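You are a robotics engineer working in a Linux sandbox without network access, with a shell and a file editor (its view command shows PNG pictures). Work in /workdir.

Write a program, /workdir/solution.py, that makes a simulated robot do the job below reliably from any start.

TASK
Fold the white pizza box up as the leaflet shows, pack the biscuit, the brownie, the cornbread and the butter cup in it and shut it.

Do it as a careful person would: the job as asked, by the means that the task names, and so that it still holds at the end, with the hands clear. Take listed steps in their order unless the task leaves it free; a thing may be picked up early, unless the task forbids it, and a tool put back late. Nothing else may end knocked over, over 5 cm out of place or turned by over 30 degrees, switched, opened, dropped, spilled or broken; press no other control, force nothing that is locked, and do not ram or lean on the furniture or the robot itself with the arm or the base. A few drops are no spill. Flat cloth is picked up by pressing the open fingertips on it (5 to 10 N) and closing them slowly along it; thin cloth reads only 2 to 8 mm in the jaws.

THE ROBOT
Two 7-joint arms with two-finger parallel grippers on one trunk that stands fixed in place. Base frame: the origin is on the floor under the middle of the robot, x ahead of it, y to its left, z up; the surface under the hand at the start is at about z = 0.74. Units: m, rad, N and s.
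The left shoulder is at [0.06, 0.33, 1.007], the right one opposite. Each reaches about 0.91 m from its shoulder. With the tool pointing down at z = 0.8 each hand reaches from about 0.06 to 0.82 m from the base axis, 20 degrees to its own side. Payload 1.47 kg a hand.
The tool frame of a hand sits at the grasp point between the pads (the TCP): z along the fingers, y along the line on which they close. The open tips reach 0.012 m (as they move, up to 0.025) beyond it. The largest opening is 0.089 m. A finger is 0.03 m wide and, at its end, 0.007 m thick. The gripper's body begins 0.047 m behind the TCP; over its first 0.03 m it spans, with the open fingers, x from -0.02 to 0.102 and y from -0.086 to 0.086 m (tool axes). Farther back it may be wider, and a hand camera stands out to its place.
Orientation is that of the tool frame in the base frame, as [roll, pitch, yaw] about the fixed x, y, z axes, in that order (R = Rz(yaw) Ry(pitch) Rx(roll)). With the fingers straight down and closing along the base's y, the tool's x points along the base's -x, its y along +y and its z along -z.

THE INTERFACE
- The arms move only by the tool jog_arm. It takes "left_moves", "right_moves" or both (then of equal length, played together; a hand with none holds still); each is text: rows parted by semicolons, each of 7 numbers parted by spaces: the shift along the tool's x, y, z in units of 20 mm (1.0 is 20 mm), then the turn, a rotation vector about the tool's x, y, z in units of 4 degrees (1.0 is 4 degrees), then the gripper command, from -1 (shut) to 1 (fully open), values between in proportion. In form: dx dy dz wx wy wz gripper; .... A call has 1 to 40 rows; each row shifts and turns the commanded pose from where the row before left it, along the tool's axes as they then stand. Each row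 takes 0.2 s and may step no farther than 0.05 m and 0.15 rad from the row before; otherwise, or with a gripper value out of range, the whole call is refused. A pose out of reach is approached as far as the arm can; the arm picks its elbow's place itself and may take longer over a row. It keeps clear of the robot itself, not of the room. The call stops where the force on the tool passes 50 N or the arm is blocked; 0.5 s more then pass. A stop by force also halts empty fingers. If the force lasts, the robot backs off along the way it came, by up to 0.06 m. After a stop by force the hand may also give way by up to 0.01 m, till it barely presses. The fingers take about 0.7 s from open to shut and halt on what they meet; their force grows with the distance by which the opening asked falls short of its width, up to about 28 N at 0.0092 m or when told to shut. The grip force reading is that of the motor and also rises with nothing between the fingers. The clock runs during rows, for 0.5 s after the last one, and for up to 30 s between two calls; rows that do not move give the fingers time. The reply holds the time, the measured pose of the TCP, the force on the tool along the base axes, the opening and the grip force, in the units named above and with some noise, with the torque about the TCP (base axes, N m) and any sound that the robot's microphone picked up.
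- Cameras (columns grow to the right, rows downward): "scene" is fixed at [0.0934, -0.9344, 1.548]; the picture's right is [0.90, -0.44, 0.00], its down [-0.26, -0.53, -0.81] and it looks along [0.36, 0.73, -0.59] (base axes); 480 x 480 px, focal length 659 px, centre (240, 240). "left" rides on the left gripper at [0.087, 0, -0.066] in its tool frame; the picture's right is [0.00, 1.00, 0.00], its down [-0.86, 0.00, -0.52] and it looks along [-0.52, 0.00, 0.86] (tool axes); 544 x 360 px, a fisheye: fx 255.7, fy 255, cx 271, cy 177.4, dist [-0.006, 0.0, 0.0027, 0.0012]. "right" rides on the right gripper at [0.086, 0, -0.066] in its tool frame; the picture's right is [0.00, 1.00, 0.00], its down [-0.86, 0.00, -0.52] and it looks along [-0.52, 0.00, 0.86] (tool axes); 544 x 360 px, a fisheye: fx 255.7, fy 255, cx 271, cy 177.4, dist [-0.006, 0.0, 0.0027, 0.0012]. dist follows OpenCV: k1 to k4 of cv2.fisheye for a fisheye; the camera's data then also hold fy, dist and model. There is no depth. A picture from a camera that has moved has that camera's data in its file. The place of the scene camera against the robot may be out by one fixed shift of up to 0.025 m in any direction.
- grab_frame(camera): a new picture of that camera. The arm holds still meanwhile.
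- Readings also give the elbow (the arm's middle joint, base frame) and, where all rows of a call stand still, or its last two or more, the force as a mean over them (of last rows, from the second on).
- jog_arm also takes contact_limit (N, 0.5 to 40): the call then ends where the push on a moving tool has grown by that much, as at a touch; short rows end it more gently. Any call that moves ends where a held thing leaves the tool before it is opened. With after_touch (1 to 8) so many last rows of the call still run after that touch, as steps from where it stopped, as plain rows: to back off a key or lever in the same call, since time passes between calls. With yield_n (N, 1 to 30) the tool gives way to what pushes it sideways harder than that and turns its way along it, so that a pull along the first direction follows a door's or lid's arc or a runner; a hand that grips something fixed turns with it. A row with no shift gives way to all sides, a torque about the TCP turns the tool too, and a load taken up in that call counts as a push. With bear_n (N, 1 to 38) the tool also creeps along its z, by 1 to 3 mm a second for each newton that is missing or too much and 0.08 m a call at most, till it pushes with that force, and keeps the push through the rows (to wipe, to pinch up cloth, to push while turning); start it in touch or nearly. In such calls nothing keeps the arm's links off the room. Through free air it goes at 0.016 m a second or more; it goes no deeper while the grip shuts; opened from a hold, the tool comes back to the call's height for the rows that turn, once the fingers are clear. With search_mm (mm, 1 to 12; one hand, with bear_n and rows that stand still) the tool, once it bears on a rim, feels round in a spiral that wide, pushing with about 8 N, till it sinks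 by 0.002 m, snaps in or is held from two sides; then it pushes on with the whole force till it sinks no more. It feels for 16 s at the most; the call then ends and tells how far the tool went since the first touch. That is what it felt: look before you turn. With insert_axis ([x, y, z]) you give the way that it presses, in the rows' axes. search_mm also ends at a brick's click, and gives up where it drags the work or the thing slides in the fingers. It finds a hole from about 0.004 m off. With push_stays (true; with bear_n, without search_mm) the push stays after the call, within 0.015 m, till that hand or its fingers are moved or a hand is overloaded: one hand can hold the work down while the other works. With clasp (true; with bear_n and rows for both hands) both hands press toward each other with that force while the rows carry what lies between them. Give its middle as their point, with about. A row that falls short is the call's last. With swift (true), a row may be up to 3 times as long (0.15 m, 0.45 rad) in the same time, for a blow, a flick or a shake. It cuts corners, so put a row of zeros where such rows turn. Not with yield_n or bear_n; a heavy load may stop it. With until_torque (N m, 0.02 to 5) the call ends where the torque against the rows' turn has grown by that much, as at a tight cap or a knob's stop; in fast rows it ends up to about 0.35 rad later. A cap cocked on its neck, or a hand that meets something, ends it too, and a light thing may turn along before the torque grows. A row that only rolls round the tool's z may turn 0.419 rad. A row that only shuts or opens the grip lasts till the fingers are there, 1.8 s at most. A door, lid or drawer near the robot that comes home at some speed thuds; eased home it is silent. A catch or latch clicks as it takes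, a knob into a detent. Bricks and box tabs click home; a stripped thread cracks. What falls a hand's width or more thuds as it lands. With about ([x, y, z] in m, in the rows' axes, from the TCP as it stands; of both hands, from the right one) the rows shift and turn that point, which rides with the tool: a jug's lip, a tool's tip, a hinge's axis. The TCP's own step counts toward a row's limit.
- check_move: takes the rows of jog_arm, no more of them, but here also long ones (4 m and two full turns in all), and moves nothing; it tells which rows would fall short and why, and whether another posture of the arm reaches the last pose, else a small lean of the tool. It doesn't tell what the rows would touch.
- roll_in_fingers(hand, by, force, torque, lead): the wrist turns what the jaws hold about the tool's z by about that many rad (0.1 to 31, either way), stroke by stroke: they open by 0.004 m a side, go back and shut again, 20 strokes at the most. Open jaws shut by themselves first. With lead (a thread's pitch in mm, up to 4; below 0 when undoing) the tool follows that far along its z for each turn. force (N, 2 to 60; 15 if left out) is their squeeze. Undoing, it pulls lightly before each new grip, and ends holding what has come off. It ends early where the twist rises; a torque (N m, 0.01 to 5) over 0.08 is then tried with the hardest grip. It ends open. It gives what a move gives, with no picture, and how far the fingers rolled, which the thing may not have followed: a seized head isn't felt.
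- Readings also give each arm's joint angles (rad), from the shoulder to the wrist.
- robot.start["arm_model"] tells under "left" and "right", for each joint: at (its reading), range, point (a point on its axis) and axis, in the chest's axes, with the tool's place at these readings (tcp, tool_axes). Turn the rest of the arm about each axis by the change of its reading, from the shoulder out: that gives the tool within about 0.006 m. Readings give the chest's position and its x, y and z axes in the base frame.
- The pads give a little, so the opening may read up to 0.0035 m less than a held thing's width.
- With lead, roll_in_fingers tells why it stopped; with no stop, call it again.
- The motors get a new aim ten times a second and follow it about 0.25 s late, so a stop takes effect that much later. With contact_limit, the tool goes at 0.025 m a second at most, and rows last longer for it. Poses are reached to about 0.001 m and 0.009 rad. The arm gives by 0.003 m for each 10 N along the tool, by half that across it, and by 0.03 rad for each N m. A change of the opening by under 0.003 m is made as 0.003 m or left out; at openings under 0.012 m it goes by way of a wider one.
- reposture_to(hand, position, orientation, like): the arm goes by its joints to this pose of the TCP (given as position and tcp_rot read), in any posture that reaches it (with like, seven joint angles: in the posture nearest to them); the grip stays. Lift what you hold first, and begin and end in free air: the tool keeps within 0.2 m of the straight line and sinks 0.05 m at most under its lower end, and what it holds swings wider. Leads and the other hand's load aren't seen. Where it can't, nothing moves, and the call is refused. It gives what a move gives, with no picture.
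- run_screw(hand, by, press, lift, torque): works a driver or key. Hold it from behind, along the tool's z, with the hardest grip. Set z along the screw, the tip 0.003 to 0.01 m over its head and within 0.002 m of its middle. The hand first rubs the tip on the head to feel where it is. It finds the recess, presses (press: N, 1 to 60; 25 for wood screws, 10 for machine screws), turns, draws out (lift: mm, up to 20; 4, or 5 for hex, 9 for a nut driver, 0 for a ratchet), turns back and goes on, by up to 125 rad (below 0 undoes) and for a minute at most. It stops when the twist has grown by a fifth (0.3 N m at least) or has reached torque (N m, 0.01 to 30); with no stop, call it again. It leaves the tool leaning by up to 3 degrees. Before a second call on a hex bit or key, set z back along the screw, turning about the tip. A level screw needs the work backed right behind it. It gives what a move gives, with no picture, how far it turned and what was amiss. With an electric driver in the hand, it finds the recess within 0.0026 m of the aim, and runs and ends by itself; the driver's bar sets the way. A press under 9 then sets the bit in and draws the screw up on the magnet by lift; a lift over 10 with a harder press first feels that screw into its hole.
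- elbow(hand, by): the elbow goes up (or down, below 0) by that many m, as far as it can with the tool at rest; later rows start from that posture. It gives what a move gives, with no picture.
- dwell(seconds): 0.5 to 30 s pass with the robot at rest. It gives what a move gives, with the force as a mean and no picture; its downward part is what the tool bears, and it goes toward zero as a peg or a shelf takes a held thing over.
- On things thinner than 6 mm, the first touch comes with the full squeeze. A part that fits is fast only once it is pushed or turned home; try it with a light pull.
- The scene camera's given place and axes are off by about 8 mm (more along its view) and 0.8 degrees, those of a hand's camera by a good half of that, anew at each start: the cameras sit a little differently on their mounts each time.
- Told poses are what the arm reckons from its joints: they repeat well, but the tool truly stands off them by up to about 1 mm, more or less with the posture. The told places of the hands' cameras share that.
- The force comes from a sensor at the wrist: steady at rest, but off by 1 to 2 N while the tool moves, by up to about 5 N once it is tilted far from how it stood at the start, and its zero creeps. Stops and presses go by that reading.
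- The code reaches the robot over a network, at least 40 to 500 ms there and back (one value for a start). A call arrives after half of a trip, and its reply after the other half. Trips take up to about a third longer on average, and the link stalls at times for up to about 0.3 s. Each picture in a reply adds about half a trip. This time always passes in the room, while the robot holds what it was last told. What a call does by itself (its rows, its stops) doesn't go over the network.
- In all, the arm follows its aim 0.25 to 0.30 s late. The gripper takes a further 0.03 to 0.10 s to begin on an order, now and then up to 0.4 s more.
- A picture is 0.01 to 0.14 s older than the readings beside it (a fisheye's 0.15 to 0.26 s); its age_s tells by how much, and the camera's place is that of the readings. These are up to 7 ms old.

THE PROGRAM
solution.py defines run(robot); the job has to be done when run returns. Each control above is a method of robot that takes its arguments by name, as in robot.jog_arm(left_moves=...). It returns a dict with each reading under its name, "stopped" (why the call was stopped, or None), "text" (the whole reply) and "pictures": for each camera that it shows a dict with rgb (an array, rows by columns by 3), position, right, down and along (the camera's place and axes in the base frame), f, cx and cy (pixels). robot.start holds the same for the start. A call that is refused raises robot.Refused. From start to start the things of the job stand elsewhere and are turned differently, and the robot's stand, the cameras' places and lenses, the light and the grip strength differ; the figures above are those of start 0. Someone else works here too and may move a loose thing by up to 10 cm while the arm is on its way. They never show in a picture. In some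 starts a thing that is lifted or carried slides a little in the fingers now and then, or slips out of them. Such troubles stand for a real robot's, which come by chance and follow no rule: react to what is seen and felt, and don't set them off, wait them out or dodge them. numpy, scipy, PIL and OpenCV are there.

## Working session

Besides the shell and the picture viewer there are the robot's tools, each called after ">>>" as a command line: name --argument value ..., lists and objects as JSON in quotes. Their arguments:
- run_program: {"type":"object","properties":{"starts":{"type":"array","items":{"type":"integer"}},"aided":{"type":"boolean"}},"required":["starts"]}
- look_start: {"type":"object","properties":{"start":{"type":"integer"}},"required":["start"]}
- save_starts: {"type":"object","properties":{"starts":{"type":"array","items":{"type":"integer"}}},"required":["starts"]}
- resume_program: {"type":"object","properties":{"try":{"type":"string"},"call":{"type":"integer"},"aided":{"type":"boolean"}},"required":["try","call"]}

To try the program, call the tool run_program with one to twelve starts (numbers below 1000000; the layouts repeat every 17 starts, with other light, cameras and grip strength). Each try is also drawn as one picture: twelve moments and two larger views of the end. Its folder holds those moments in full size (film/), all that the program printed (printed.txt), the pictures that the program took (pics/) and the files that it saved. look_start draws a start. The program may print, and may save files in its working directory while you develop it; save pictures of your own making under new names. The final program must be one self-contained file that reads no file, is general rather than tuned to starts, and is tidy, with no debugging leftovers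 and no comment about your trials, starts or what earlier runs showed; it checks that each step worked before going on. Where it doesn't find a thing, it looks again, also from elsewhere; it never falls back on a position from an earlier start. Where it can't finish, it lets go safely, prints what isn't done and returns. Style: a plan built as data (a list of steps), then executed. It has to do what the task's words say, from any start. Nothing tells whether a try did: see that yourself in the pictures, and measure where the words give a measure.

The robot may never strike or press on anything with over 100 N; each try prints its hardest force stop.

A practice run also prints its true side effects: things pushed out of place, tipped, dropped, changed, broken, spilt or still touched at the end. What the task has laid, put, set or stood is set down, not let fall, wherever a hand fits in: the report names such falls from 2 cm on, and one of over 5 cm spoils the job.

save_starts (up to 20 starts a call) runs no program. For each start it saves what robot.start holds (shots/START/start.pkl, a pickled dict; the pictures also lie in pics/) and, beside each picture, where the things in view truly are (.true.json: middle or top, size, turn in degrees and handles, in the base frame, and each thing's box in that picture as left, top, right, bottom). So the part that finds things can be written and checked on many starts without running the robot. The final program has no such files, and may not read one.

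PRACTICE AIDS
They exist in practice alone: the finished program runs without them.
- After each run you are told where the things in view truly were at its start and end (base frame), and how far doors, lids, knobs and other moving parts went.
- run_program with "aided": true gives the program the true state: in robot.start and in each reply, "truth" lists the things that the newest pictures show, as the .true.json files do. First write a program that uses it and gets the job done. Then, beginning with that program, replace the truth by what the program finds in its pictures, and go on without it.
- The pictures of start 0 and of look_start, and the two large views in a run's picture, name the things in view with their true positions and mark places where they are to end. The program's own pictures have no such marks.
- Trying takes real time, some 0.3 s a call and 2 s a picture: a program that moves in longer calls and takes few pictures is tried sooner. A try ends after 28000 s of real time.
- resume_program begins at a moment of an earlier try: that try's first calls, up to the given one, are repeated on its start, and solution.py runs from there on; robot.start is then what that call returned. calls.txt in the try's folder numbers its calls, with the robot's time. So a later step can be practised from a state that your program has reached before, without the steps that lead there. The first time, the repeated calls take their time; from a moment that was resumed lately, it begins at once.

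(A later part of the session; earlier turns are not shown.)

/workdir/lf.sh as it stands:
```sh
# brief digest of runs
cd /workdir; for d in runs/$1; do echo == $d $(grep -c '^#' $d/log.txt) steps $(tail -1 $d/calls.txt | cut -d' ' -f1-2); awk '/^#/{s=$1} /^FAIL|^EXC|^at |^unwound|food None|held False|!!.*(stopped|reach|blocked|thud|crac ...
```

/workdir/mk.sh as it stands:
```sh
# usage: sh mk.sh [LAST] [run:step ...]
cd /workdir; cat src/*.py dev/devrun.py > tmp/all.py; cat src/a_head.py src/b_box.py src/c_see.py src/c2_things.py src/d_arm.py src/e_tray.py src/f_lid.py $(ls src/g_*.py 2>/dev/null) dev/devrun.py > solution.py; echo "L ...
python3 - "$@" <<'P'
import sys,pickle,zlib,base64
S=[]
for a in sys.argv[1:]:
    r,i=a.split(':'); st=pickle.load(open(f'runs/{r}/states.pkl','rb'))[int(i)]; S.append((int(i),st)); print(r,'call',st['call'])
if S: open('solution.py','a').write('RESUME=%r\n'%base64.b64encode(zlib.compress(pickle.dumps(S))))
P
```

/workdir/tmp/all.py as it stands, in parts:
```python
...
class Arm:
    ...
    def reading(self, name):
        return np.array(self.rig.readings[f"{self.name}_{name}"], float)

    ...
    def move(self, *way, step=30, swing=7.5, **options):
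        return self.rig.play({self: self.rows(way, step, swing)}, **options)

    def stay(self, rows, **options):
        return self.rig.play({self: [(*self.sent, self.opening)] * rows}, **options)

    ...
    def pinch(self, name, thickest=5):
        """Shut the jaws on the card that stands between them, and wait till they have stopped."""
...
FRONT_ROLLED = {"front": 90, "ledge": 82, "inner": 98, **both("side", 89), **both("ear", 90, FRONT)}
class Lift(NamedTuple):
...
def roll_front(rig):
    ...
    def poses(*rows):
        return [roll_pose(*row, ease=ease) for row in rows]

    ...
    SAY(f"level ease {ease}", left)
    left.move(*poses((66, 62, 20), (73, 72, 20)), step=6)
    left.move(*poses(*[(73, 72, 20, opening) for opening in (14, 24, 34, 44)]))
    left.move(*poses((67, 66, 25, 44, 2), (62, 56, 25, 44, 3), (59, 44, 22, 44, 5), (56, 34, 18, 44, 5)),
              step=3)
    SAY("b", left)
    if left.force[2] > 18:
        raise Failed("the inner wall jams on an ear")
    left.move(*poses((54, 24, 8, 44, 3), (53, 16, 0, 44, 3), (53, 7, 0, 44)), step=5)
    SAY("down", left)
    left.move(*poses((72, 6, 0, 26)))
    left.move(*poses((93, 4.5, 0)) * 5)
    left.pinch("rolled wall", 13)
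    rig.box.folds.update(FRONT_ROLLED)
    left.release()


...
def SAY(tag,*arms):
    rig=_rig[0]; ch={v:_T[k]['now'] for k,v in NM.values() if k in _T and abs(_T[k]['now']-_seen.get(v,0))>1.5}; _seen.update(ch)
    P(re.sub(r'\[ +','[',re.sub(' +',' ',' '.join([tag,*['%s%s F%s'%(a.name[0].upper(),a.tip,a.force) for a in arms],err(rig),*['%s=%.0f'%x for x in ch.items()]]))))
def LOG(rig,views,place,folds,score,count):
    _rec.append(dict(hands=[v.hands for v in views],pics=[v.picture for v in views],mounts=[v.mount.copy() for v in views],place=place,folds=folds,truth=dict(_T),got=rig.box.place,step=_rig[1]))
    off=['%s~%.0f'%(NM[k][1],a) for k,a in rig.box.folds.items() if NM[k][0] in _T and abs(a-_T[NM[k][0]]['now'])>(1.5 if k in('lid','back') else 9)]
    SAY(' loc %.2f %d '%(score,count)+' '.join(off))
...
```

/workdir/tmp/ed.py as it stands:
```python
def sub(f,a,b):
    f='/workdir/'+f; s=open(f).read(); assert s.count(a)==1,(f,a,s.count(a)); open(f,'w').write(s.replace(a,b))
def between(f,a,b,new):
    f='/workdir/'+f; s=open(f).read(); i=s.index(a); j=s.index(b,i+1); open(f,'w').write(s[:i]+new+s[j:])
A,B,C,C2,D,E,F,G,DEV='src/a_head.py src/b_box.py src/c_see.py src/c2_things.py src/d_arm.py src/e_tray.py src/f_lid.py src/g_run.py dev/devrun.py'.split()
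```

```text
truly, at the end (base frame, m): white pizza box inside top [0.612, -0.097, 0.743], turned 169.0 degrees; thyme bunch middle [0.437, -0.571, 0.763], turned -142.0 degrees; small jalapeno middle [0.51, -0.568, 0.764], turned -127.0 degrees; small peeled onion middle [0.579, -0.551, 0.77], turned -90.0 degrees; sausage slice middle [0.566, 0.545, 0.745], turned 60.0 degrees; small checkered board middle [0.503, -0.617, 0.747], turned -90.0 degrees; small peeled onion middle [0.573, -0.617, 0.77], turned -50.0 degrees; scallion bunch middle [0.437, -0.665, 0.764], turned -128.0 degrees; white pizza box back wall middle [0.594, -0.19, 0.766], turned to 88.7 degrees (shut 90.0, open 0.0); small jalapeno middle [0.504, -0.666, 0.764], turned 37.0 degrees; sausage slice middle [0.566, 0.625, 0.745], turned 10.0 degrees; small peeled onion middle [0.579, -0.683, 0.77], turned -10.0 degrees; white pizza box right lid wing middle [0.525, -0.082, 0.77], turned to 87.8 degrees (shut 90.0, open 0.0); white pizza box lid middle [0.611, -0.101, 0.788], turned to 91.9 degrees (shut 90.0, open 0.0); white pizza box right side middle [0.522, -0.078, 0.766], turned to 89.8 degrees (shut 90.0, open 0.0); pick block middle [0.703, 0.585, 0.754], turned 0.0 degrees
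truly, parts that move: white pizza box right back ear turns from 90 (shut) to 0 (open) degrees: 0 at the start, -3.5 to 158.3 on the way, 89.5 at the end; white pizza box right side turns from 90 (shut) to 0 (open) degrees: 0 at the start, 0 to 136.2 on the way, 89.8 at the end; white pizza box back wall turns from 90 (shut) to 0 (open) degrees: -0 at the start, -0 to 90.5 on the way, 88.7 at the end; white pizza box right lid wing turns from 90 (shut) to 0 (open) degrees: 0 at the start, 0 to 103.4 on the way, 87.8 at the end; white pizza box right front ear turns from 90 (shut) to 0 (open) degrees: -0 at the start, -3.5 to 113.5 on the way, 89.6 at the end; white pizza box lid turns from 90 (shut) to 0 (open) degrees: 0 at the start, -1.3 to 91.9 on the way, 91.9 at the end; white pizza box front wall turns from 90 (shut) to 0 (open) degrees: -0 at the start, -0 to 90.6 on the way, 89.5 at the end; white pizza box left back ear turns from 90 (shut) to 0 (open) degrees: 0 at the start, -2 to 154.9 on the way, 90 at the end
Could not pack the cornbread: a move fell short: stopped in row 5 (left hand): the held thing left the tool; the commanded pose is now the measured one.

start 29: the program ran to its end; ended at 854 s after 366 calls; force stops 0; side effects: none; picture: runs/056_start29/film.png
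truly, at the start (base frame, m): white pizza box middle [0.442, -0.111, 0.741], turned 172.0 degrees; biscuit middle [0.334, 0.171, 0.752], turned 3.0 degrees; white pizza box inside top [0.442, -0.113, 0.743], turned 172.0 degrees; brownie middle [0.406, 0.145, 0.751], turned -83.0 degrees; cornbread middle [0.542, 0.133, 0.752], turned -110.0 degrees; butter cup middle [0.642, 0.151, 0.75], turned 132.0 degrees; white pizza box back wall middle [0.427, -0.231, 0.741], turned to -0.0 degrees (shut 90.0, open 0.0); white pizza box right back ear middle [0.312, -0.215, 0.741], turned to 0.0 degrees (shut 90.0, open 0.0); white pizza box right side middle [0.328, -0.096, 0.741], turned to 0.0 degrees (shut 90.0, open 0.0); white pizza box left back ear middle [0.541, -0.246, 0.741], turned to 0.0 degrees (shut 90.0, open 0.0); white pizza box left side middle [0.557, -0.126, 0.741], turned to 0.0 degrees (shut 90.0, open 0.0); white pizza box lid middle [0.411, -0.346, 0.741], turned to 0.0 degrees (shut 90.0, open 0.0); white pizza box front wall middle [0.458, 0.008, 0.741], turned to -0.0 degrees (shut 90.0, open 0.0); white pizza box right lid wing middle [0.306, -0.335, 0.741], turned to 0.0 degrees (shut 90.0, open 0.0); white pizza box left lid wing middle [0.516, -0.363, 0.741], turned to 0.0 degrees (shut 90.0, open 0.0); white pizza box wall top middle [0.462, 0.036, 0.741], turned to -0.0 degrees (shut 90.0, open 0.0)
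truly, at the end (base frame, m): white pizza box inside top [0.442, -0.06, 0.743], turned -164.0 degrees; small jalapeno middle [0.459, -0.568, 0.764], turned -127.0 degrees; small peeled onion middle [0.529, -0.551, 0.77], turned -90.0 degrees; thyme bunch middle [0.387, -0.571, 0.763], turned -142.0 degrees; sausage slice middle [0.516, 0.545, 0.745], turned 60.0 degrees; small peeled onion middle [0.523, -0.617, 0.77], turned -50.0 degrees; white pizza box right back ear middle [0.406, -0.166, 0.766], turned to 89.6 degrees (shut 90.0, open 0.0); small checkered board middle [0.453, -0.617, 0.747], turned -90.0 degrees; white pizza box back wall middle [0.469, -0.152, 0.766], turned to 87.4 degrees (shut 90.0, open 0.0); sausage slice middle [0.516, 0.625, 0.745], turned 10.0 degrees; small jalapeno middle [0.454, -0.666, 0.764], turned 37.0 degrees; scallion bunch middle [0.387, -0.665, 0.764], turned -128.0 degrees; small peeled onion middle [0.529, -0.683, 0.77], turned -10.0 degrees; pick block middle [0.653, 0.585, 0.754], turned 0.0 degrees; white pizza box lid middle [0.444, -0.065, 0.789], turned to 93.0 degrees (shut 90.0, open 0.0); white pizza box right lid wing middle [0.358, -0.087, 0.77], turned to 87.7 degrees (shut 90.0, open 0.0)
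truly, parts that move: white pizza box back wall turns from 90 (shut) to 0 (open) degrees: -0 at the start, -0.3 to 90.5 on the way, 87.4 at the end; white pizza box right back ear turns from 90 (shut) to 0 (open) degrees: 0 at the start, -5.3 to 172 on the way, 89.6 at the end; white pizza box right side turns from 90 (shut) to 0 (open) degrees: 0 at the start, 0 to 137.1 on the way, 89.3 at the end; white pizza box left back ear turns from 90 (shut) to 0 (open) degrees: 0 at the start, -2.9 to 154.4 on the way, 89.7 at the end; white pizza box left side turns from 90 (shut) to 0 (open) degrees: 0 at the start, 0 to 135.9 on the way, 89.3 at the end; white pizza box lid turns from 90 (shut) to 0 (open) degrees: 0 at the start, -1.5 to 93 on the way, 93 at the end; white pizza box front wall turns from 90 (shut) to 0 (open) degrees: -0 at the start, -0 to 90.7 on the way, 89.5 at the end; white pizza box right lid wing turns from 90 (shut) to 0 (open) degrees: 0 at the start, 0 to 99.9 on the way, 87.7 at the end

start 30: the program ran to its end; ended at 937 s after 376 calls; force stops 0; side effects: none; picture: runs/056_start30/film.png
truly, at the start (base frame, m): white pizza box middle [0.615, -0.146, 0.741], turned 166.0 degrees; biscuit middle [0.527, 0.085, 0.752], turned 82.0 degrees; white pizza box inside top [0.615, -0.148, 0.743], turned 166.0 degrees; brownie middle [0.62, 0.09, 0.751], turned -99.0 degrees; cornbread middle [0.716, 0.095, 0.752], turned -80.0 degrees; butter cup middle [0.791, 0.078, 0.75], turned -4.0 degrees; white pizza box right back ear middle [0.474, -0.235, 0.741], turned to 0.0 degrees (shut 90.0, open 0.0); white pizza box right side middle [0.503, -0.118, 0.741], turned to 0.0 degrees (shut 90.0, open 0.0); white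 pizza box right lid wing middle [0.455, -0.353, 0.741], turned to 0.0 degrees (shut 90.0, open 0.0); white pizza box back wall middle [0.586, -0.263, 0.741], turned to 0.0 degrees (shut 90.0, open 0.0); white pizza box lid middle [0.558, -0.375, 0.741], turned to 0.0 degrees (shut 90.0, open 0.0); white pizza box right front ear middle [0.532, 0.001, 0.741], turned to -0.0 degrees (shut 90.0, open 0.0); white pizza box front wall middle [0.644, -0.029, 0.742], turned to 0.0 degrees (shut 90.0, open 0.0); white pizza box left back ear middle [0.698, -0.291, 0.741], turned to 0.0 degrees (shut 90.0, open 0.0); white pizza box lid flap middle [0.531, -0.483, 0.741], turned to 0.0 degrees (shut 90.0, open 0.0); white pizza box wall top middle [0.651, -0.002, 0.742], turned to 0.0 degrees (shut 90.0, open 0.0)
truly, at the end (base frame, m): white pizza box inside top [0.564, -0.181, 0.743], turned 173.0 degrees; white pizza box back wall middle [0.552, -0.276, 0.766], turned to 87.4 degrees (shut 90.0, open 0.0); white pizza box lid middle [0.563, -0.186, 0.788], turned to 93.4 degrees (shut 90.0, open 0.0); white pizza box right lid wing middle [0.477, -0.172, 0.769], turned to 87.7 degrees (shut 90.0, open 0.0); white pizza box right side middle [0.473, -0.168, 0.766], turned to 89.5 degrees (shut 90.0, open 0.0); sausage slice middle [0.666, 0.445, 0.745], turned 60.0 degrees; sausage slice middle [0.666, 0.525, 0.745], turned 10.0 degrees; thyme bunch middle [0.537, -0.671, 0.763], turned -142.0 degrees; white pizza box left lid wing middle [0.651, -0.195, 0.769], turned to 87.7 degrees (shut 90.0, open 0.0); white pizza box left side middle [0.655, -0.191, 0.766], turned to 89.3 degrees (shut 90.0, open 0.0); small jalapeno middle [0.609, -0.668, 0.764], turned -127.0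 degrees; white pizza box wall top middle [0.576, -0.086, 0.79], turned to 82.0 degrees (shut 90.0, open 0.0); white pizza box lid flap middle [0.575, -0.095, 0.767], turned to 86.3 degrees (shut 90.0, open 0.0); white pizza box inner wall middle [0.576, -0.09, 0.767], turned to 97.1 degrees (shut 90.0, open 0.0); white pizza box front wall middle [0.577, -0.083, 0.766], turned to 89.5 degrees (shut 90.0, open 0.0); small peeled onion middle [0.679, -0.651, 0.77], turned -90.0 degrees
truly, parts that move: white pizza box right back ear turns from 90 (shut) to 0 (open) degrees: 0 at the start, -2.3 to 160.4 on the way, 89.4 at the end; white pizza box right side turns from 90 (shut) to 0 (open) degrees: 0 at the start, 0 to 135.5 on the way, 89.5 at the end; white pizza box right lid wing turns from 90 (shut) to 0 (open) degrees: 0 at the start, 0 to 107.1 on the way, 87.7 at the end; white pizza box back wall turns from 90 (shut) to 0 (open) degrees: 0 at the start, -0.3 to 90.5 on the way, 87.4 at the end; white pizza box lid turns from 90 (shut) to 0 (open) degrees: 0 at the start, -2.2 to 93.4 on the way, 93.4 at the end; white pizza box right front ear turns from 90 (shut) to 0 (open) degrees: -0 at the start, -2.3 to 114.1 on the way, 89.6 at the end; white pizza box front wall turns from 90 (shut) to 0 (open) degrees: 0 at the start, 0 to 90.7 on the way, 89.5 at the end; white pizza box left back ear turns from 90 (shut) to 0 (open) degrees: 0 at the start, -3 to 155.5 on the way, 89.4 at the end
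Could not bring the lid within reach: jog_arm was refused: row 1 steps farther than a row can; nothing moved.

start 31: the program ran to its end; ended at 842 s after 364 calls; force stops 0; side effects: none; picture: runs/056_start31/film.png
truly, at the start (base frame, m): white pizza box middle [0.494, -0.236, 0.741], turned 158.0 degrees; biscuit middle [0.405, 0.048, 0.752], turned 52.0 degrees; white pizza box inside top [0.494, -0.238, 0.743], turned 158.0 degrees; brownie middle [0.612, 0.018, 0.751], turned -138.0 degrees; cornbread middle [0.498, 0.029, 0.752], turned 30.0 degrees; butter cup middle [0.723, -0.051, 0.75], turned -170.0 degrees; white pizza box right front ear middle [0.432, -0.08, 0.741], turned to -0.0 degrees (shut 90.0, open 0.0); white pizza box inner wall middle [0.559, -0.073, 0.741], turned to 0.0 degrees (shut 90.0, open 0.0); white pizza box wall top middle [0.549, -0.098, 0.741], turned to -0.0 degrees (shut 90.0, open 0.0); white pizza box front wall middle [0.539, -0.124, 0.741], turned to -0.0 degrees (shut 90.0, open 0.0); white pizza box right side middle [0.387, -0.193, 0.741], turned to 0.0 degrees (shut 90.0, open 0.0); white pizza box right back ear middle [0.343, -0.305, 0.741], turned to 0.0 degrees (shut 90.0, open 0.0); white pizza box back wall middle [0.45, -0.348, 0.741], turned to -0.0 degrees (shut 90.0, open 0.0); white pizza box right lid wing middle [0.308, -0.42, 0.741], turned to 0.0 degrees (shut 90.0, open 0.0); white pizza box lid middle [0.407, -0.456, 0.741], turned to 0.0 degrees (shut 90.0, open 0.0); white pizza box left side middle [0.602, -0.279, 0.741], turned to 0.0 degrees (shut 90.0, open 0.0)
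truly, at the end (base frame, m): white pizza box inside top [0.509, -0.227, 0.743], turned 169.0 degrees; white pizza box back wall middle [0.491, -0.321, 0.766], turned to 88.3 degrees (shut 90.0, open 0.0); white pizza box lid middle [0.508, -0.232, 0.789], turned to 92.1 degrees (shut 90.0, open 0.0); sausage slice middle [0.566, 0.395, 0.745], turned 60.0 degrees; white pizza box right lid wing middle [0.423, -0.212, 0.77], turned to 87.7 degrees (shut 90.0, open 0.0); sausage slice middle [0.566, 0.475, 0.745], turned 10.0 degrees; white pizza box right side middle [0.419, -0.209, 0.766], turned to 89.3 degrees (shut 90.0, open 0.0); white pizza box left lid wing middle [0.595, -0.245, 0.77], turned to 87.7 degrees (shut 90.0, open 0.0); white pizza box left side middle [0.6, -0.243, 0.766], turned to 89.2 degrees (shut 90.0, open 0.0); white pizza box wall top middle [0.527, -0.134, 0.79], turned to 82.3 degrees (shut 90.0, open 0.0); white pizza box lid flap middle [0.525, -0.141, 0.768], turned to 87.7 degrees (shut 90.0, open 0.0); white pizza box inner wall middle [0.526, -0.137, 0.767], turned to 96.8 degrees (shut 90.0, open 0.0); white pizza box front wall middle [0.527, -0.13, 0.766], turned to 89.4 degrees (shut 90.0, open 0.0); pick block middle [0.703, 0.435, 0.754], turned 0.0 degrees; thyme bunch middle [0.437, -0.721, 0.763], turned -142.0 degrees; small jalapeno middle [0.509, -0.718, 0.764], turned -127.0 degrees
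truly, parts that move: white pizza box right front ear turns from 90 (shut) to 0 (open) degrees: -0 at the start, -2.5 to 112.8 on the way, 89.6 at the end; white pizza box inner wall turns from 90 (shut) to 0 (open) degrees: 0 at the start, 0 to 108.6 on the way, 96.8 at the end; white pizza box wall top turns from 90 (shut) to 0 (open) degrees: -0 at the start, -0 to 98.2 on the way, 82.3 at the end; white pizza box front wall turns from 90 (shut) to 0 (open) degrees: -0 at the start, -0 to 90.7 on the way, 89.4 at the end; white pizza box right side turns from 90 (shut) to 0 (open) degrees: 0 at the start, 0 to 135.7 on the way, 89.3 at the end; white pizza box right back ear turns from 90 (shut) to 0 (open) degrees: 0 at the start, -2.5 to 172 on the way, 96.3 at the end; white pizza box back wall turns from 90 (shut) to 0 (open) degrees: -0 at the start, -0.1 to 90.5 on the way, 88.3 at the end; white pizza box right lid wing turns from 90 (shut) to 0 (open) degrees: 0 at the start, 0 to 99.5 on the way, 87.7 at the end
Could not bring the lid within reach: jog_arm was refused: row 1 steps farther than a row can; nothing moved.

start 32: the program ran to its end; ended at 832 s after 358 calls; force stops 0; side effects: none; picture: runs/056_start32/film.png
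truly, at the start (base frame, m): white pizza box middle [0.617, -0.198, 0.741], turned -173.0 degrees; biscuit middle [0.469, 0.028, 0.752], turned 31.0 degrees; white pizza box inside top [0.617, -0.2, 0.743], turned -173.0 degrees; brownie middle [0.583, 0.158, 0.751], turned 46.0 degrees; cornbread middle [0.615, 0.06, 0.752], turned -80.0 degrees; butter cup middle [0.699, 0.097, 0.75], turned 126.0 degrees; white pizza box right side middle [0.502, -0.212, 0.741], turned to 0.0 degrees (shut 90.0, open 0.0); white pizza box right front ear middle [0.487, -0.091, 0.741], turned to -0.0 degrees (shut 90.0, open 0.0); white pizza box right back ear middle [0.518, -0.332, 0.741], turned to 0.0 degrees (shut 90.0, open 0.0); white pizza box inner wall middle [0.595, -0.024, 0.741], turned to 0.0 degrees (shut 90.0, open 0.0); white pizza box wall top middle [0.599, -0.051, 0.741], turned to -0.0 degrees (shut 90.0, open 0.0); white pizza box front wall middle [0.602, -0.078, 0.741], turned to -0.0 degrees (shut 90.0, open 0.0); white pizza box back wall middle [0.632, -0.318, 0.741], turned to -0.0 degrees (shut 90.0, open 0.0); white pizza box right lid wing middle [0.542, -0.449, 0.741], turned to 0.0 degrees (shut 90.0, open 0.0); sausage slice middle [0.616, 0.445, 0.745], turned 60.0 degrees; white pizza box left side middle [0.732, -0.183, 0.741], turned to 0.0 degrees (shut 90.0, open 0.0)
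truly, at the end (base frame, m): white pizza box inside top [0.553, -0.204, 0.743], turned 174.0 degrees; white pizza box back wall middle [0.544, -0.299, 0.766], turned to 87.4 degrees (shut 90.0, open 0.0); white pizza box lid middle [0.553, -0.209, 0.789], turned to 93.1 degrees (shut 90.0, open 0.0); white pizza box right lid wing middle [0.466, -0.198, 0.77], turned to 87.7 degrees (shut 90.0, open 0.0); white pizza box right side middle [0.462, -0.193, 0.766], turned to 89.4 degrees (shut 90.0, open 0.0); sausage slice middle [0.616, 0.445, 0.745], turned 60.0 degrees; sausage slice middle [0.616, 0.525, 0.745], turned 10.0 degrees; white pizza box left lid wing middle [0.64, -0.215, 0.77], turned to 87.7 degrees (shut 90.0, open 0.0); thyme bunch middle [0.487, -0.671, 0.763], turned -142.0 degrees; white pizza box left side middle [0.645, -0.211, 0.766], turned to 89.3 degrees (shut 90.0, open 0.0); small jalapeno middle [0.559, -0.668, 0.764], turned -127.0 degrees; white pizza box wall top middle [0.562, -0.109, 0.79], turned to 82.0 degrees (shut 90.0, open 0.0); white pizza box lid flap middle [0.562, -0.117, 0.768], turned to 86.6 degrees (shut 90.0, open 0.0); white pizza box inner wall middle [0.562, -0.113, 0.767], turned to 97.1 degrees (shut 90.0, open 0.0); small peeled onion middle [0.629, -0.651, 0.77], turned -90.0 degrees; white pizza box front wall middle [0.563, -0.106, 0.766], turned to 89.5 degrees (shut 90.0, open 0.0)
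truly, parts that move: white pizza box right side turns from 90 (shut) to 0 (open) degrees: 0 at the start, 0 to 135.9 on the way, 89.4 at the end; white pizza box right front ear turns from 90 (shut) to 0 (open) degrees: -0 at the start, -3 to 114 on the way, 89.6 at the end; white pizza box right back ear turns from 90 (shut) to 0 (open) degrees: 0 at the start, -3 to 160.8 on the way, 89.4 at the end; white pizza box inner wall turns from 90 (shut) to 0 (open) degrees: 0 at the start, 0 to 108.8 on the way, 97.1 at the end; white pizza box wall top turns from 90 (shut) to 0 (open) degrees: -0 at the start, -0 to 97.5 on the way, 82 at the end; white pizza box front wall turns from 90 (shut) to 0 (open) degrees: -0 at the start, -0 to 90.7 on the way, 89.5 at the end; white pizza box back wall turns from 90 (shut) to 0 (open) degrees: -0 at the start, -2.5 to 90.5 on the way, 87.4 at the end; white pizza box right lid wing turns from 90 (shut) to 0 (open) degrees: 0 at the start, 0 to 100 on the way, 87.7 at the end

start 33: the program ran to its end; ended at 876 s after 357 calls; force stops 0; side effects: none; picture: runs/056_start33/film.png
truly, at the start (base frame, m): white pizza box middle [0.595, -0.142, 0.741], turned 161.0 degrees; biscuit middle [0.451, 0.064, 0.752], turned -117.0 degrees; white pizza box inside top [0.594, -0.143, 0.743], turned 161.0 degrees; brownie middle [0.671, 0.101, 0.751], turned 62.0 degrees; cornbread middle [0.582, 0.133, 0.752], turned 124.0 degrees; butter cup middle [0.779, 0.148, 0.75], turned 54.0 degrees; white pizza box right back ear middle [0.447, -0.218, 0.741], turned to 0.0 degrees (shut 90.0, open 0.0); white pizza box right side middle [0.485, -0.104, 0.741], turned to 0.0 degrees (shut 90.0, open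 0.0); white pizza box back wall middle [0.556, -0.256, 0.741], turned to -0.0 degrees (shut 90.0, open 0.0); white pizza box right lid wing middle [0.417, -0.334, 0.741], turned to 0.0 degrees (shut 90.0, open 0.0); white pizza box right front ear middle [0.525, 0.012, 0.741], turned to -0.0 degrees (shut 90.0, open 0.0); white pizza box lid middle [0.519, -0.365, 0.741], turned to 0.0 degrees (shut 90.0, open 0.0); white pizza box front wall middle [0.634, -0.027, 0.741], turned to -0.0 degrees (shut 90.0, open 0.0); white pizza box wall top middle [0.642, -0.001, 0.741], turned to -0.0 degrees (shut 90.0, open 0.0); white pizza box left back ear middle [0.665, -0.293, 0.741], turned to 0.0 degrees (shut 90.0, open 0.0); white pizza box left side middle [0.704, -0.179, 0.741], turned to 0.0 degrees (shut 90.0, open 0.0)
truly, at the end (base frame, m): white pizza box inside top [0.562, -0.163, 0.743], turned 176.0 degrees; white pizza box right back ear middle [0.492, -0.251, 0.766], turned to 89.4 degrees (shut 90.0, open 0.0); white pizza box back wall middle [0.556, -0.259, 0.766], turned to 87.4 degrees (shut 90.0, open 0.0); thyme bunch middle [0.487, -0.621, 0.763], turned -142.0 degrees; sausage slice middle [0.616, 0.495, 0.745], turned 60.0 degrees; white pizza box right lid wing middle [0.475, -0.16, 0.77], turned to 87.7 degrees (shut 90.0, open 0.0); white pizza box lid middle [0.562, -0.169, 0.789], turned to 92.9 degrees (shut 90.0, open 0.0); white pizza box right side middle [0.471, -0.155, 0.766], turned to 89.3 degrees (shut 90.0, open 0.0); small jalapeno middle [0.559, -0.618, 0.764], turned -127.0 degrees; sausage slice middle [0.616, 0.575, 0.745], turned 10.0 degrees; small peeled onion middle [0.629, -0.601, 0.77], turned -90.0 degrees; small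 checkered board middle [0.553, -0.667, 0.747], turned -90.0 degrees; white pizza box left lid wing middle [0.65, -0.172, 0.77], turned to 87.7 degrees (shut 90.0, open 0.0); white pizza box left side middle [0.654, -0.168, 0.766], turned to 89.2 degrees (shut 90.0, open 0.0); scallion bunch middle [0.487, -0.715, 0.764], turned -128.0 degrees; small peeled onion middle [0.623, -0.667, 0.77], turned -50.0 degrees
truly, parts that move: white pizza box right back ear turns from 90 (shut) to 0 (open) degrees: 0 at the start, -0.3 to 159.1 on the way, 89.4 at the end; white pizza box right side turns from 90 (shut) to 0 (open) degrees: 0 at the start, 0 to 134.3 on the way, 89.3 at the end; white pizza box back wall turns from 90 (shut) to 0 (open) degrees: -0 at the start, -0 to 90.5 on the way, 87.4 at the end; white pizza box right lid wing turns from 90 (shut) to 0 (open) degrees: 0 at the start, 0 to 99.3 on the way, 87.7 at the end; white pizza box right front ear turns from 90 (shut) to 0 (open) degrees: -0 at the start, -0.3 to 112.8 on the way, 89.6 at the end; white pizza box lid turns from 90 (shut) to 0 (open) degrees: 0 at the start, -1.3 to 92.9 on the way, 92.9 at the end; white pizza box front wall turns from 90 (shut) to 0 (open) degrees: -0 at the start, -0 to 90.6 on the way, 89.5 at the end; white pizza box wall top turns from 90 (shut) to 0 (open) degrees: -0 at the start, -0 to 97.4 on the way, 81.7 at the end
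```

```bash
cd /workdir; sh lf.sh "056*" 7; for d in runs/056*; do echo == $d; sed -n '/^#10 /,/^#11 /p' $d/log.txt | grep -E "^level|^b |^down|^pinch.*L" | head -8 | sed -E 's/ (ns|fs|nfe|ffe)=[0-9]+//g' | tr '\n' '|' | cut -c1-640; echo; done
```

```text
== runs/056_start18 25 steps 379 876.5
#10 FAIL the rolled wall does not lie flat between the fingers [('roll_front', 1250), ('pinch', 731), ('check_pinch', 736)]
#10 at L[10. 91.6 5.9] F[-1.2 -2.1 0. ] R[-90.1 -32.5 15.3] F[1.3 2.7 3.7]
0.48 0.47 
== runs/056_start23 14 steps 294 668.5
#10 FAIL the rolled wall does not lie flat between the fingers [('roll_front', 1250), ('pinch', 731), ('check_pinch', 736)]
#10 at L[10. 93.4 4.2] F[-0.4 1.4 -0.1] R[-92. -35.6 14.9] F[-0.5 -1.4 3.5]
#10 FAIL the rolled wall does not lie flat between the fingers [('roll_front', 1250), ('pinch', 731), ('check_pinch', 736)]
#10 at L[9.1 88.1 10.2] F[-2.3 -3.9 8.7] R[-90.7 -33.1 14.7] F[1. 4. -1.]
#10 FAIL the rolled wall does not lie flat between the fingers [('roll_front', 1250), ('pinch', 731), ('check_pinch', 736)]
#10 at L[8.5 87. 9.9] F[-1.9 -4.6 9.3] R[-91.6 -33.2 14.1] F[0.5 4.1 -0.9]
#10 FAIL the rolled wall does not lie flat between the fingers [('roll_front', 1250), ('pinch', 731), ('check_pinch', 736)]

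== runs/056_start24 24 steps 358 925.3
#19 unwound [-96.7 -28.4 95. 24.9 38.9 -20.9 -28.6] R[-84. -219.7 269.7] F[-0.9 -0.1 -0.5]
0.45 
== runs/056_start26 24 steps 361 805.8
#19 unwound [-106.7 -32.8 102.7 17.3 41.4 -17.1 -29.7] R[-103.3 -202.8 269.6] F[-0.3 -0.1 0.3]
0.45 
== runs/056_start27 14 steps 286 647.7
#10 FAIL the rolled wall does not lie flat between the fingers [('roll_front', 1250), ('pinch', 731), ('check_pinch', 736)]
#10 at L[7.9 91.6 6.8] F[-1.5 -3.1 -0.3] R[-90.8 -32.7 15.1] F[0.6 3.4 2.6]
#10 unwound [-92.2 31.7 97.2 29.6 -18.7 -29.8 18.4] R[-111.2 -279.1 270.6] F[-0.1 -0. 0.1] ns=80 fs=80
#10 FAIL the inner wall jams on an ear [('roll_front', 1245)]
#10 at L[12.2 79.2 36.8] F[-6.3 6. 18.1] R[-90.7 -34.9 14. ] F[0.6 -3. 0.2]
#10 FAIL the rolled wall does not lie flat between the fingers [('roll_front', 1250), ('pinch', 731), ('check_pinch', 736)]
#10 at L[11.3 88.3 11.8] F[-1.4 -4.3 8.1] R[-91.3 -32.3 13.8] F[2.1 3. 0.4]

== runs/056_start28 25 steps 382 880.3
#4 unwound [-86.4 15.5 88. 39.2 -4.7 -54.2 3.9] R[16.6 -319.8 269.9] F[-0. -0.1 -0.1]
#19 unwound [-125.5 -42.3 115.3 -2.5 44.3 -10. -28.8] R[-126.7 -323.5 270. ] F[-0.4 0.1 0.2] fwg=57
#19 FAIL a move fell short: stopped in row 5 (left hand): the held thing left the tool; the commanded pose is now the measured one [('pack', 1513), ('carry', 1491), ('set_down', 750), ('travel', 686), ('cross', 701), ('move', 652)
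#19 at L[50.4 302.6 77.6] F[-0.1 -0. -0.4] R[-126.8 -323.6 270.2] F[-0.3 0.1 0.2]
0.49 
== runs/056_start29 24 steps 366 854.3
#1 unwound [-139.4 27. 143.4 29.7 -17.5 -6.4 15.2] L[-79.1 505.4 269.9] F[0.2 -0.2 -0.1]
#18 unwound [-76.2 27.5 78.4 21.5 -36.5 -21.2 26.8] R[-106.1 -314. 270.2] F[0.3 -0.1 -0.9] fwg=57

== runs/056_start30 25 steps 375 936.3
#4 unwound [-77.3 13.9 81.4 32.6 10.4 -37.9 -5.2] R[-114.9 -224.6 270.1] F[0.2 -0.3 0.1]
#12 FAIL jog_arm was refused: row 1 steps farther than a row can; nothing moved [('shift_box', 1135), ('move_both', 839), ('play', 820), ('call', 807)]
#12 at L[7. 87. 69.6] F[-0.2 -0.3 -0.3] R[-97. -35.6 14.6] F[0.8 -0.9 0. ]

== runs/056_start31 25 steps 363 842.2
#12 FAIL jog_arm was refused: row 1 steps farther than a row can; nothing moved [('shift_box', 1135), ('move_both', 839), ('play', 820), ('call', 807)]
#12 at L[13.8 92.3 69.4] F[0.5 0.4 -0.2] R[-94.3 -28.2 14.5] F[0.1 -0.2 0.5]
0.46 
== runs/056_start32 24 steps 358 832.0
#13 unwound [-76.7 4.8 77.4 19.8 -6. -21. 4.6] R[-100.4 -202.7 270. ] F[-0.6 -0.1 -0.2] bw=-2

== runs/056_start33 24 steps 357 876.1
#4 unwound [-94.7 8. 100.1 38.1 22.7 -44.8 -15.1] R[-56.2 -263.8 270. ] F[0.5 0.4 -0.1]
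0.40 0.44 
== runs/056_start18
level ease 0 L[10.7 64.2 52.5] F[1. 0.4 6.4] e[1. -3.3 -0.1] fw=90 wt=80 iw=10|b L[10.5 78.1 27.7] F[0.9 0.3 5.5] e[0.4 -1.1 -0.1] fw=89 wt=98 iw=20|down L[10.1 75.2 8.3] F[-0.9 1.2 3.3] e[0.6 -0.1 -0.1] iw=32|pinch 16.8 L[10. 91.6 5.9] F[-1.2 -2.1 0. ] e[-0. 2. 0.9] wt=74 iw=97|level ease 0 L[7.9 66.8 45.8] F[0.1 -0. -0.2] e[-0.2 2.1 0.1]|b L[7.9 79.9 22.9] F[-0.1 -0.3 -0.1] e[-0.2 2.1 0.1]|down L[9.3 76.5 7.1] F[-0.2 3.2 2.3] e[-0.4 1.2 0.1]|pinch 9.6 L[9.5 93.4 5.6] F[0.5 1.4 2.4] e[0.4 -0. -0.9] wt=80|

== runs/056_start23
level ease 0 L[10.6 63.9 52.5] F[0.6 1.1 6.1] e[-0.2 -3.8 -1.2] fw=90 wt=79 iw=10|b L[9.2 78.4 27.8] F[-0.6 1.1 5.3] e[-0.1 -2.8 -0.2] fw=89 wt=98 iw=19|down L[8.9 74.8 7. ] F[-0.6 1.3 1. ] e[-1.1 -0.8 -0.2] fw=84 wt=81 iw=15|pinch 48.1 L[10. 93.4 4.2] F[-0.4 1.4 -0.1] e[-0.1 -1.8 -0.2] fw=68 wt=63 iw=23|level ease 0 L[9.5 64.4 49.2] F[-0.7 -0.1 4.4] e[0.6 0.5 -0.5] fw=75 wt=87 iw=23|b L[10.6 76. 30.3] F[0.6 -1.4 8.2] e[0.6 0.5 -0.5] fw=68|down L[10.5 75. 7.5] F[0.6 0.4 3.9] e[0.6 0.5 -0.5] fw=74 iw=21|pinch 36.7 L[9.1 88.1 10.2] F[-2.3 -3.9 8.7] e[-0.4 3.6 0.5] fw=56 wt=90 iw=24|

== runs/056_start24
level ease 0 L[9.9 63.3 52.4] F[-0.1 1.7 7.4] e[1.5 -3.4 -0.4] fw=91 wt=78 iw=10|b L[9.9 77.9 27.4] F[-0.6 0.6 6. ] e[0.8 -0.3 -0.4] wt=97 iw=17|down L[10.6 75.4 8.9] F[-0.4 1.3 4.6] e[0.8 -0.3 0.6] iw=31|pinch 9.2 L[10.1 93.6 4.1] F[0.3 0.8 0.2] e[0.8 -0.3 0.6] wt=72 iw=109|

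== runs/056_start26
level ease 0 L[10.4 63.5 54.4] F[0.8 0.1 8.1] e[2.5 -4. -0.3] fw=90 wt=73 iw=11|b L[10.1 78. 28. ] F[-1. 0. 6.4] e[1.3 -2.1 -0.3] wt=98 iw=15|down L[10. 74.7 8.1] F[-0.9 -2.1 2. ] e[1.3 -1.1 0.7] iw=32|pinch 9.2 L[10. 92.8 4.6] F[-1.4 -3.4 0.6] e[1.2 -0.1 0.7] wt=71 iw=109|

== runs/056_start27
level ease 0 L[10.1 64. 52.4] F[1.6 -0.6 5.8] e[2.6 -2.4 -0.7] fw=90 wt=80 iw=10|b L[8.4 77.9 27.4] F[0.7 -0.4 4.4] e[2.6 -2.4 -0.7] wt=97 iw=18|down L[8.6 74.8 7.8] F[-1.4 -0.5 2.8] e[1.4 -0.5 0.3] fw=89 iw=29|pinch 18.1 L[7.9 91.6 6.8] F[-1.5 -3.1 -0.3] e[1.1 2.5 0.3] wt=76 iw=93|level ease 0 L[9.1 64. 48.6] F[-0.4 -1.8 2.9] e[1.2 -2.2 -0.3] fw=53 wt=59 iw=61|b L[12.2 79.2 36.8] F[-6.3 6. 18.1] e[1.4 -4.2 -0.3] fw=79 wt=54 iw=64|level ease 0 L[9.5 63.4 49.3] F[-0.8 -1.7 3. ] e[0.7 -2.6 -0.6] fw=53 wt=58 iw=61|b L[12.5 78.4 37.9] F[-5.2 5.2 17.1] e[2. -4.5 -0.6] fw=79 wt=56|

== runs/056_start28
level ease 0 L[9.9 63.9 51.3] F[-1.5 2. 6.8] e[1.5 -3.2 -1.6] fw=91 wt=82 iw=10|b L[9.7 77.3 26.8] F[1.1 -0.4 4.6] e[0.2 -0.5 -0.6] fw=88 wt=98 iw=18|down L[10.2 75.6 7.7] F[-0.1 0.2 3.5] e[0.2 -0.5 0.4] iw=31|pinch 9.2 L[10.4 92.8 4.6] F[0.2 -1. 1.3] e[0.2 -0.5 0.4] wt=72 iw=108|

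== runs/056_start29
level ease 0 L[11.4 64.3 51.5] F[-0.3 2.4 6.2] e[2.5 -2.5 -0.4] fw=91 wt=82 iw=10|b L[11.3 78.3 27.4] F[-0. 0.4 5.3] e[1.1 -0.1 -0.4] fw=88 wt=98 iw=19|down L[11.1 76.1 7.5] F[-1.2 2.6 3.3] e[1.1 -0.1 -0.4] iw=31|pinch 9.2 L[11.4 92.9 4.7] F[-0.7 1.5 0.7] e[0.8 -1. -0.4] fw=90 wt=72 iw=108|

== runs/056_start30
level ease 0 L[10.1 65. 51.7] F[-0.6 1. 5.8] e[0.8 -2. -1.4] fw=91 wt=82 iw=10|b L[9.3 79.2 27.5] F[-0.9 -0. 4.3] e[-0.6 0.8 -0.4] wt=98 iw=17|down L[10.2 76.4 8.9] F[-1.2 0.5 4. ] e[-0.7 1.8 0.6] iw=31|pinch 9.2 L[10.1 94. 4.3] F[0.4 3. -0.2] e[-0.7 1.8 -0.4] wt=72 iw=109|

== runs/056_start31
level ease 0 L[11.1 64.5 51.9] F[0.6 3.8 7. ] e[1.3 -2.3 -1.1] fw=91 wt=81 iw=10|b L[8.9 76.9 25.6] F[0.4 0.9 4.7] e[-0.2 0.5 -0.1] wt=98 iw=18|down L[9.8 75.6 7.1] F[0.1 1.8 3.9] e[-0.2 0.5 -0.1] iw=30|pinch 9.1 L[9.8 93.4 4.5] F[2.4 2.1 2. ] e[-0.2 0.5 -0.1] wt=72 iw=108|

== runs/056_start32
level ease 0 L[10.6 63.9 52.9] F[0.3 1.7 7.5] e[2.5 -3.3 -0.7] fw=91 wt=78 iw=10|b L[9.9 78.6 27.2] F[0.1 1. 5.5] e[1.7 -1.2 0.3] wt=98 iw=19|down L[9.9 75.6 7.9] F[-0.9 1.5 3.9] e[0.8 -0.1 0.3] iw=32|pinch 9.2 L[8.8 93.7 5.6] F[1.6 1.5 1.1] e[0.9 0.9 0.3] wt=71 iw=109|

== runs/056_start33
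level ease 0 L[9.6 63.9 51. ] F[0.3 1.3 6.8] e[0.9 -3.1 -0.5] fw=91 wt=82 iw=10|b L[8.7 78.6 26.9] F[0.3 0.2 5.5] e[0.3 -1.2 0.5] fw=88 wt=97 iw=21|down L[10.5 75.7 10.3] F[1.1 0.4 4.7] e[0.3 -1.2 0.5] iw=44|pinch 9.3 L[9.3 93. 3.7] F[0.2 -3. 0. ] e[0. -0.3 0.5] fw=90 wt=72 iw=109|
```

```bash
cd /workdir && for s in 18 23 27; do sed -n '/^#9 /,/^FAIL/p' runs/056_start$s/log.txt | grep -v "^push\|^walk" | cut -c1-170; ls runs/056_start$s/pics/*scene.png | xargs -n1 basename | tr '\n' ' '; echo; done
```

```text
#9 raise the front wall call 119 t=270 30,30,-19,139 -12,11,38,-36
up L[-50.9 105.4 82.4] F[0.4 1.8 0.2] e[-2.1 -2.2 -0.3] nfe=89 ffe=89 fw=88 wt=7 iw=6
 loc 0.64 1 e[0.3 -1.3 0. ] nfe=70 ffe=70 fw=48 wt=1 iw=1
changed [97. 94.6] e[0.3 -1.3 0. ]
#10 roll the front wall over the ears call 138 t=314 -10,52,14,112 -12,10,38,-36
 loc 0.71 1 e[0.4 -1.1 -0.1]
pinch 2.9 R[-90.4 -35.1 15.1] F[-0.2 -0.7 3.9] e[0.4 -1.1 -0.1] ns=90 nfe=86 fw=44
level ease 0 L[10.7 64.2 52.5] F[1. 0.4 6.4] e[1. -3.3 -0.1] fs=87 nfe=90 ffe=110 fw=90 wt=80 iw=10
b L[10.5 78.1 27.7] F[0.9 0.3 5.5] e[0.4 -1.1 -0.1] fs=90 ffe=90 fw=89 wt=98 iw=20
down L[10.1 75.2 8.3] F[-0.9 1.2 3.3] e[0.6 -0.1 -0.1] iw=32
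pinch 16.8 L[10. 91.6 5.9] F[-1.2 -2.1 0. ] e[-0. 2. 0.9] wt=74 iw=97
FAIL the rolled wall does not lie flat between the fingers [('roll_front', 1250), ('pinch', 731), ('check_pinch', 736)]
000_scene.png 194_scene.png 426_scene.png 
#9 raise the front wall call 131 t=309 29,26,-17,122 -29,29,30,-20
up L[-48.8 106.3 82.1] F[-1.2 1.9 0.9] e[-1.9 -1.4 -0.6] nfe=89 ffe=89 fw=88 wt=7 iw=6
 loc 0.67 1 e[-0.2 -0.3 -0.2] nfe=70 ffe=70 fw=48 wt=1 iw=1
changed [95.8 92.8] e[-0.2 -0.3 -0.2]
#10 roll the front wall over the ears call 150 t=356 -2,39,10,100 -29,29,30,-20
 loc 0.68 1 e[-0.1 -0.8 -0.2]
pinch 2.7 R[-91.3 -35.3 15.4] F[-1. -0.3 4. ] e[-0.1 -0.8 -0.2] ns=90 nfe=86 fw=44
level ease 0 L[10.6 63.9 52.5] F[0.6 1.1 6.1] e[-0.2 -3.8 -1.2] fs=87 nfe=90 ffe=109 fw=90 wt=79 iw=10
b L[9.2 78.4 27.8] F[-0.6 1.1 5.3] e[-0.1 -2.8 -0.2] fs=90 ffe=90 fw=89 wt=98 iw=19
down L[8.9 74.8 7. ] F[-0.6 1.3 1. ] e[-1.1 -0.8 -0.2] fs=88 fw=84 wt=81 iw=15
pinch 48.1 L[10. 93.4 4.2] F[-0.4 1.4 -0.1] e[-0.1 -1.8 -0.2] fs=81 nfe=88 ffe=85 fw=68 wt=63 iw=23
FAIL the rolled wall does not lie flat between the fingers [('roll_front', 1250), ('pinch', 731), ('check_pinch', 736)]
000_scene.png 208_scene.png 246_scene.png 283_scene.png 321_scene.png 335_scene.png 
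#9 raise the front wall call 131 t=309 15,26,-13,104 -34,45,1,17
up L[50.1 105.5 82.3] F[-0.9 0.9 -0.3] e[-1.9 -2.6 -0.5] nfe=89 ffe=89 fw=88 wt=6 iw=6
 loc 0.80 1 e[-0.1 -0.3 0.4] nfe=70 ffe=70 fw=48 wt=1 iw=1
changed [99.4 97.6] e[-0.1 -0.3 0.4]
#10 roll the front wall over the ears call 150 t=356 -11,34,14,81 -34,45,1,17
 loc 0.79 1 e[0.4 -0.6 0.3]
pinch 2.8 R[-90. -35. 15.1] F[0.8 0.2 2.6] e[2.4 -0.4 0.3] ns=89 nfe=86 fw=43
level ease 0 L[10.1 64. 52.4] F[1.6 -0.6 5.8] e[2.6 -2.4 -0.7] fs=88 nfe=90 ffe=109 fw=90 wt=80 iw=10
b L[8.4 77.9 27.4] F[0.7 -0.4 4.4] e[2.6 -2.4 -0.7] fs=90 ffe=90 wt=97 iw=18
down L[8.6 74.8 7.8] F[-1.4 -0.5 2.8] e[1.4 -0.5 0.3] fw=89 iw=29
pinch 18.1 L[7.9 91.6 6.8] F[-1.5 -3.1 -0.3] e[1.1 2.5 0.3] wt=76 iw=93
FAIL the rolled wall does not lie flat between the fingers [('roll_front', 1250), ('pinch', 731), ('check_pinch', 736)]
000_scene.png 208_scene.png 241_scene.png 275_scene.png 312_scene.png 326_scene.png 
```

```bash
cd /workdir && python3 - <<'P'
from PIL import Image
import glob
W=Image.new('RGB',(1088,720))
for i,(s,n) in enumerate(((18,194),(23,208))):
    W.paste(Image.open(f'runs/056_start{s}/pics/{n+1}_left.png'),(0,360*i))
    W.paste(Image.open(f'runs/056_start{s}/pics/{n+2}_right.png'),(544,360*i))
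W.save('tmp/a.png')
P
sed -n '150,178p' runs/056_start23/calls.txt | tr '\n' ' '; echo; sed -n '150,178p' runs/056_start27/calls.txt | tr '\n' ' '
```

```text
150 357.1 s grab_frame 151 359.6 s jog_arm 152 362.6 s jog_arm 153 362.9 s grab_frame 154 368.3 s jog_arm 155 371.1 s jog_arm 156 372.3 s jog_arm 157 373.5 s jog_arm 158 375.1 s jog_arm 159 376.5 s jog_arm 160 380.3 s jog_arm 161 385.7 s jog_arm 162 387.1 s jog_arm 163 390.8 s dwell 164 392.8 s jog_arm 165 394.4 s jog_arm 166 398.4 s jog_arm 167 400.9 s jog_arm 168 401.9 s jog_arm 169 403.7 s jog_arm 170 404.7 s jog_arm 171 406.1 s jog_arm 172 406.3 s grab_frame 173 406.7 s grab_frame 174 407.1 s grab_frame 175 408.4 s jog_arm 176 410.4 s jog_arm 177 411.4 s jog_arm 178 412.8 s jog_arm 
150 357.3 s grab_frame 151 359.8 s jog_arm 152 361.9 s jog_arm 153 362.2 s grab_frame 154 367.5 s jog_arm 155 370.3 s jog_arm 156 371.4 s jog_arm 157 372.6 s jog_arm 158 374.1 s jog_arm 159 375.5 s jog_arm 160 379.2 s jog_arm 161 384.6 s jog_arm 162 385.9 s jog_arm 163 389.7 s dwell 164 391.6 s jog_arm 165 393.2 s jog_arm 166 397.1 s jog_arm 167 399.1 s jog_arm 168 401.4 s jog_arm 169 403.1 s jog_arm 170 404.1 s jog_arm 171 405.5 s jog_arm 172 406.8 s jog_arm 173 407.0 s grab_frame 174 407.4 s grab_frame 175 407.7 s grab_frame 176 409.2 s jog_arm 177 411.3 s jog_arm 178 412.7 s jog_arm 
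```

View /workdir/tmp/a.png

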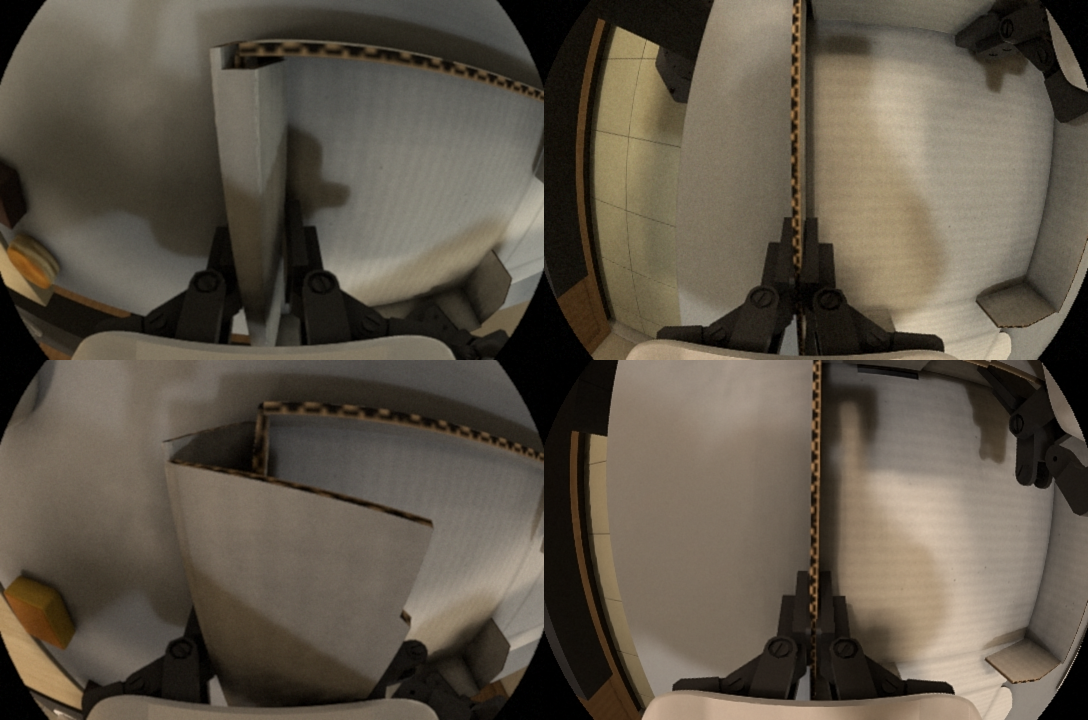

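```bash
cd /workdir && python3 - <<'P'
exec(open('tmp/ed.py').read())
between(E,'    left.move(*poses((54, 24, 8, 44, 3)','    rig.box.folds.update(FRONT_ROLLED)','''    for row in (64, 24, 10, 34, 4), (73, 15, 0, 24, 2), (73, 4.5, 0, 24):
        left.move(*poses(row, row, row), step=4)
        W("down", left)
    left.move(*poses((93, 4.5, 0)) * 5)
    W("shut", left)
    left.stay(10)
    W("wait", left)
    if left.width > 11:
        for lean in 3, 0, 6, 0:
            left.move(*poses((93, 4.5, lean)) * 3, swing=2)
            W(f"lean {lean}", left)
    left.pinch("rolled wall", 13)
''')
sub(DEV,'def LOG(','''def W(tag,a):
    SAY('%s w%.1f g%.0f M%s'%(tag,a.width,a.reading('grasp_force'),np.round(a.reading('moment')@a.rig.axes*100)),a)
def LOG(''')
P
sh mk.sh 12 056_start27:10
```

```text
056_start27 call 150
```

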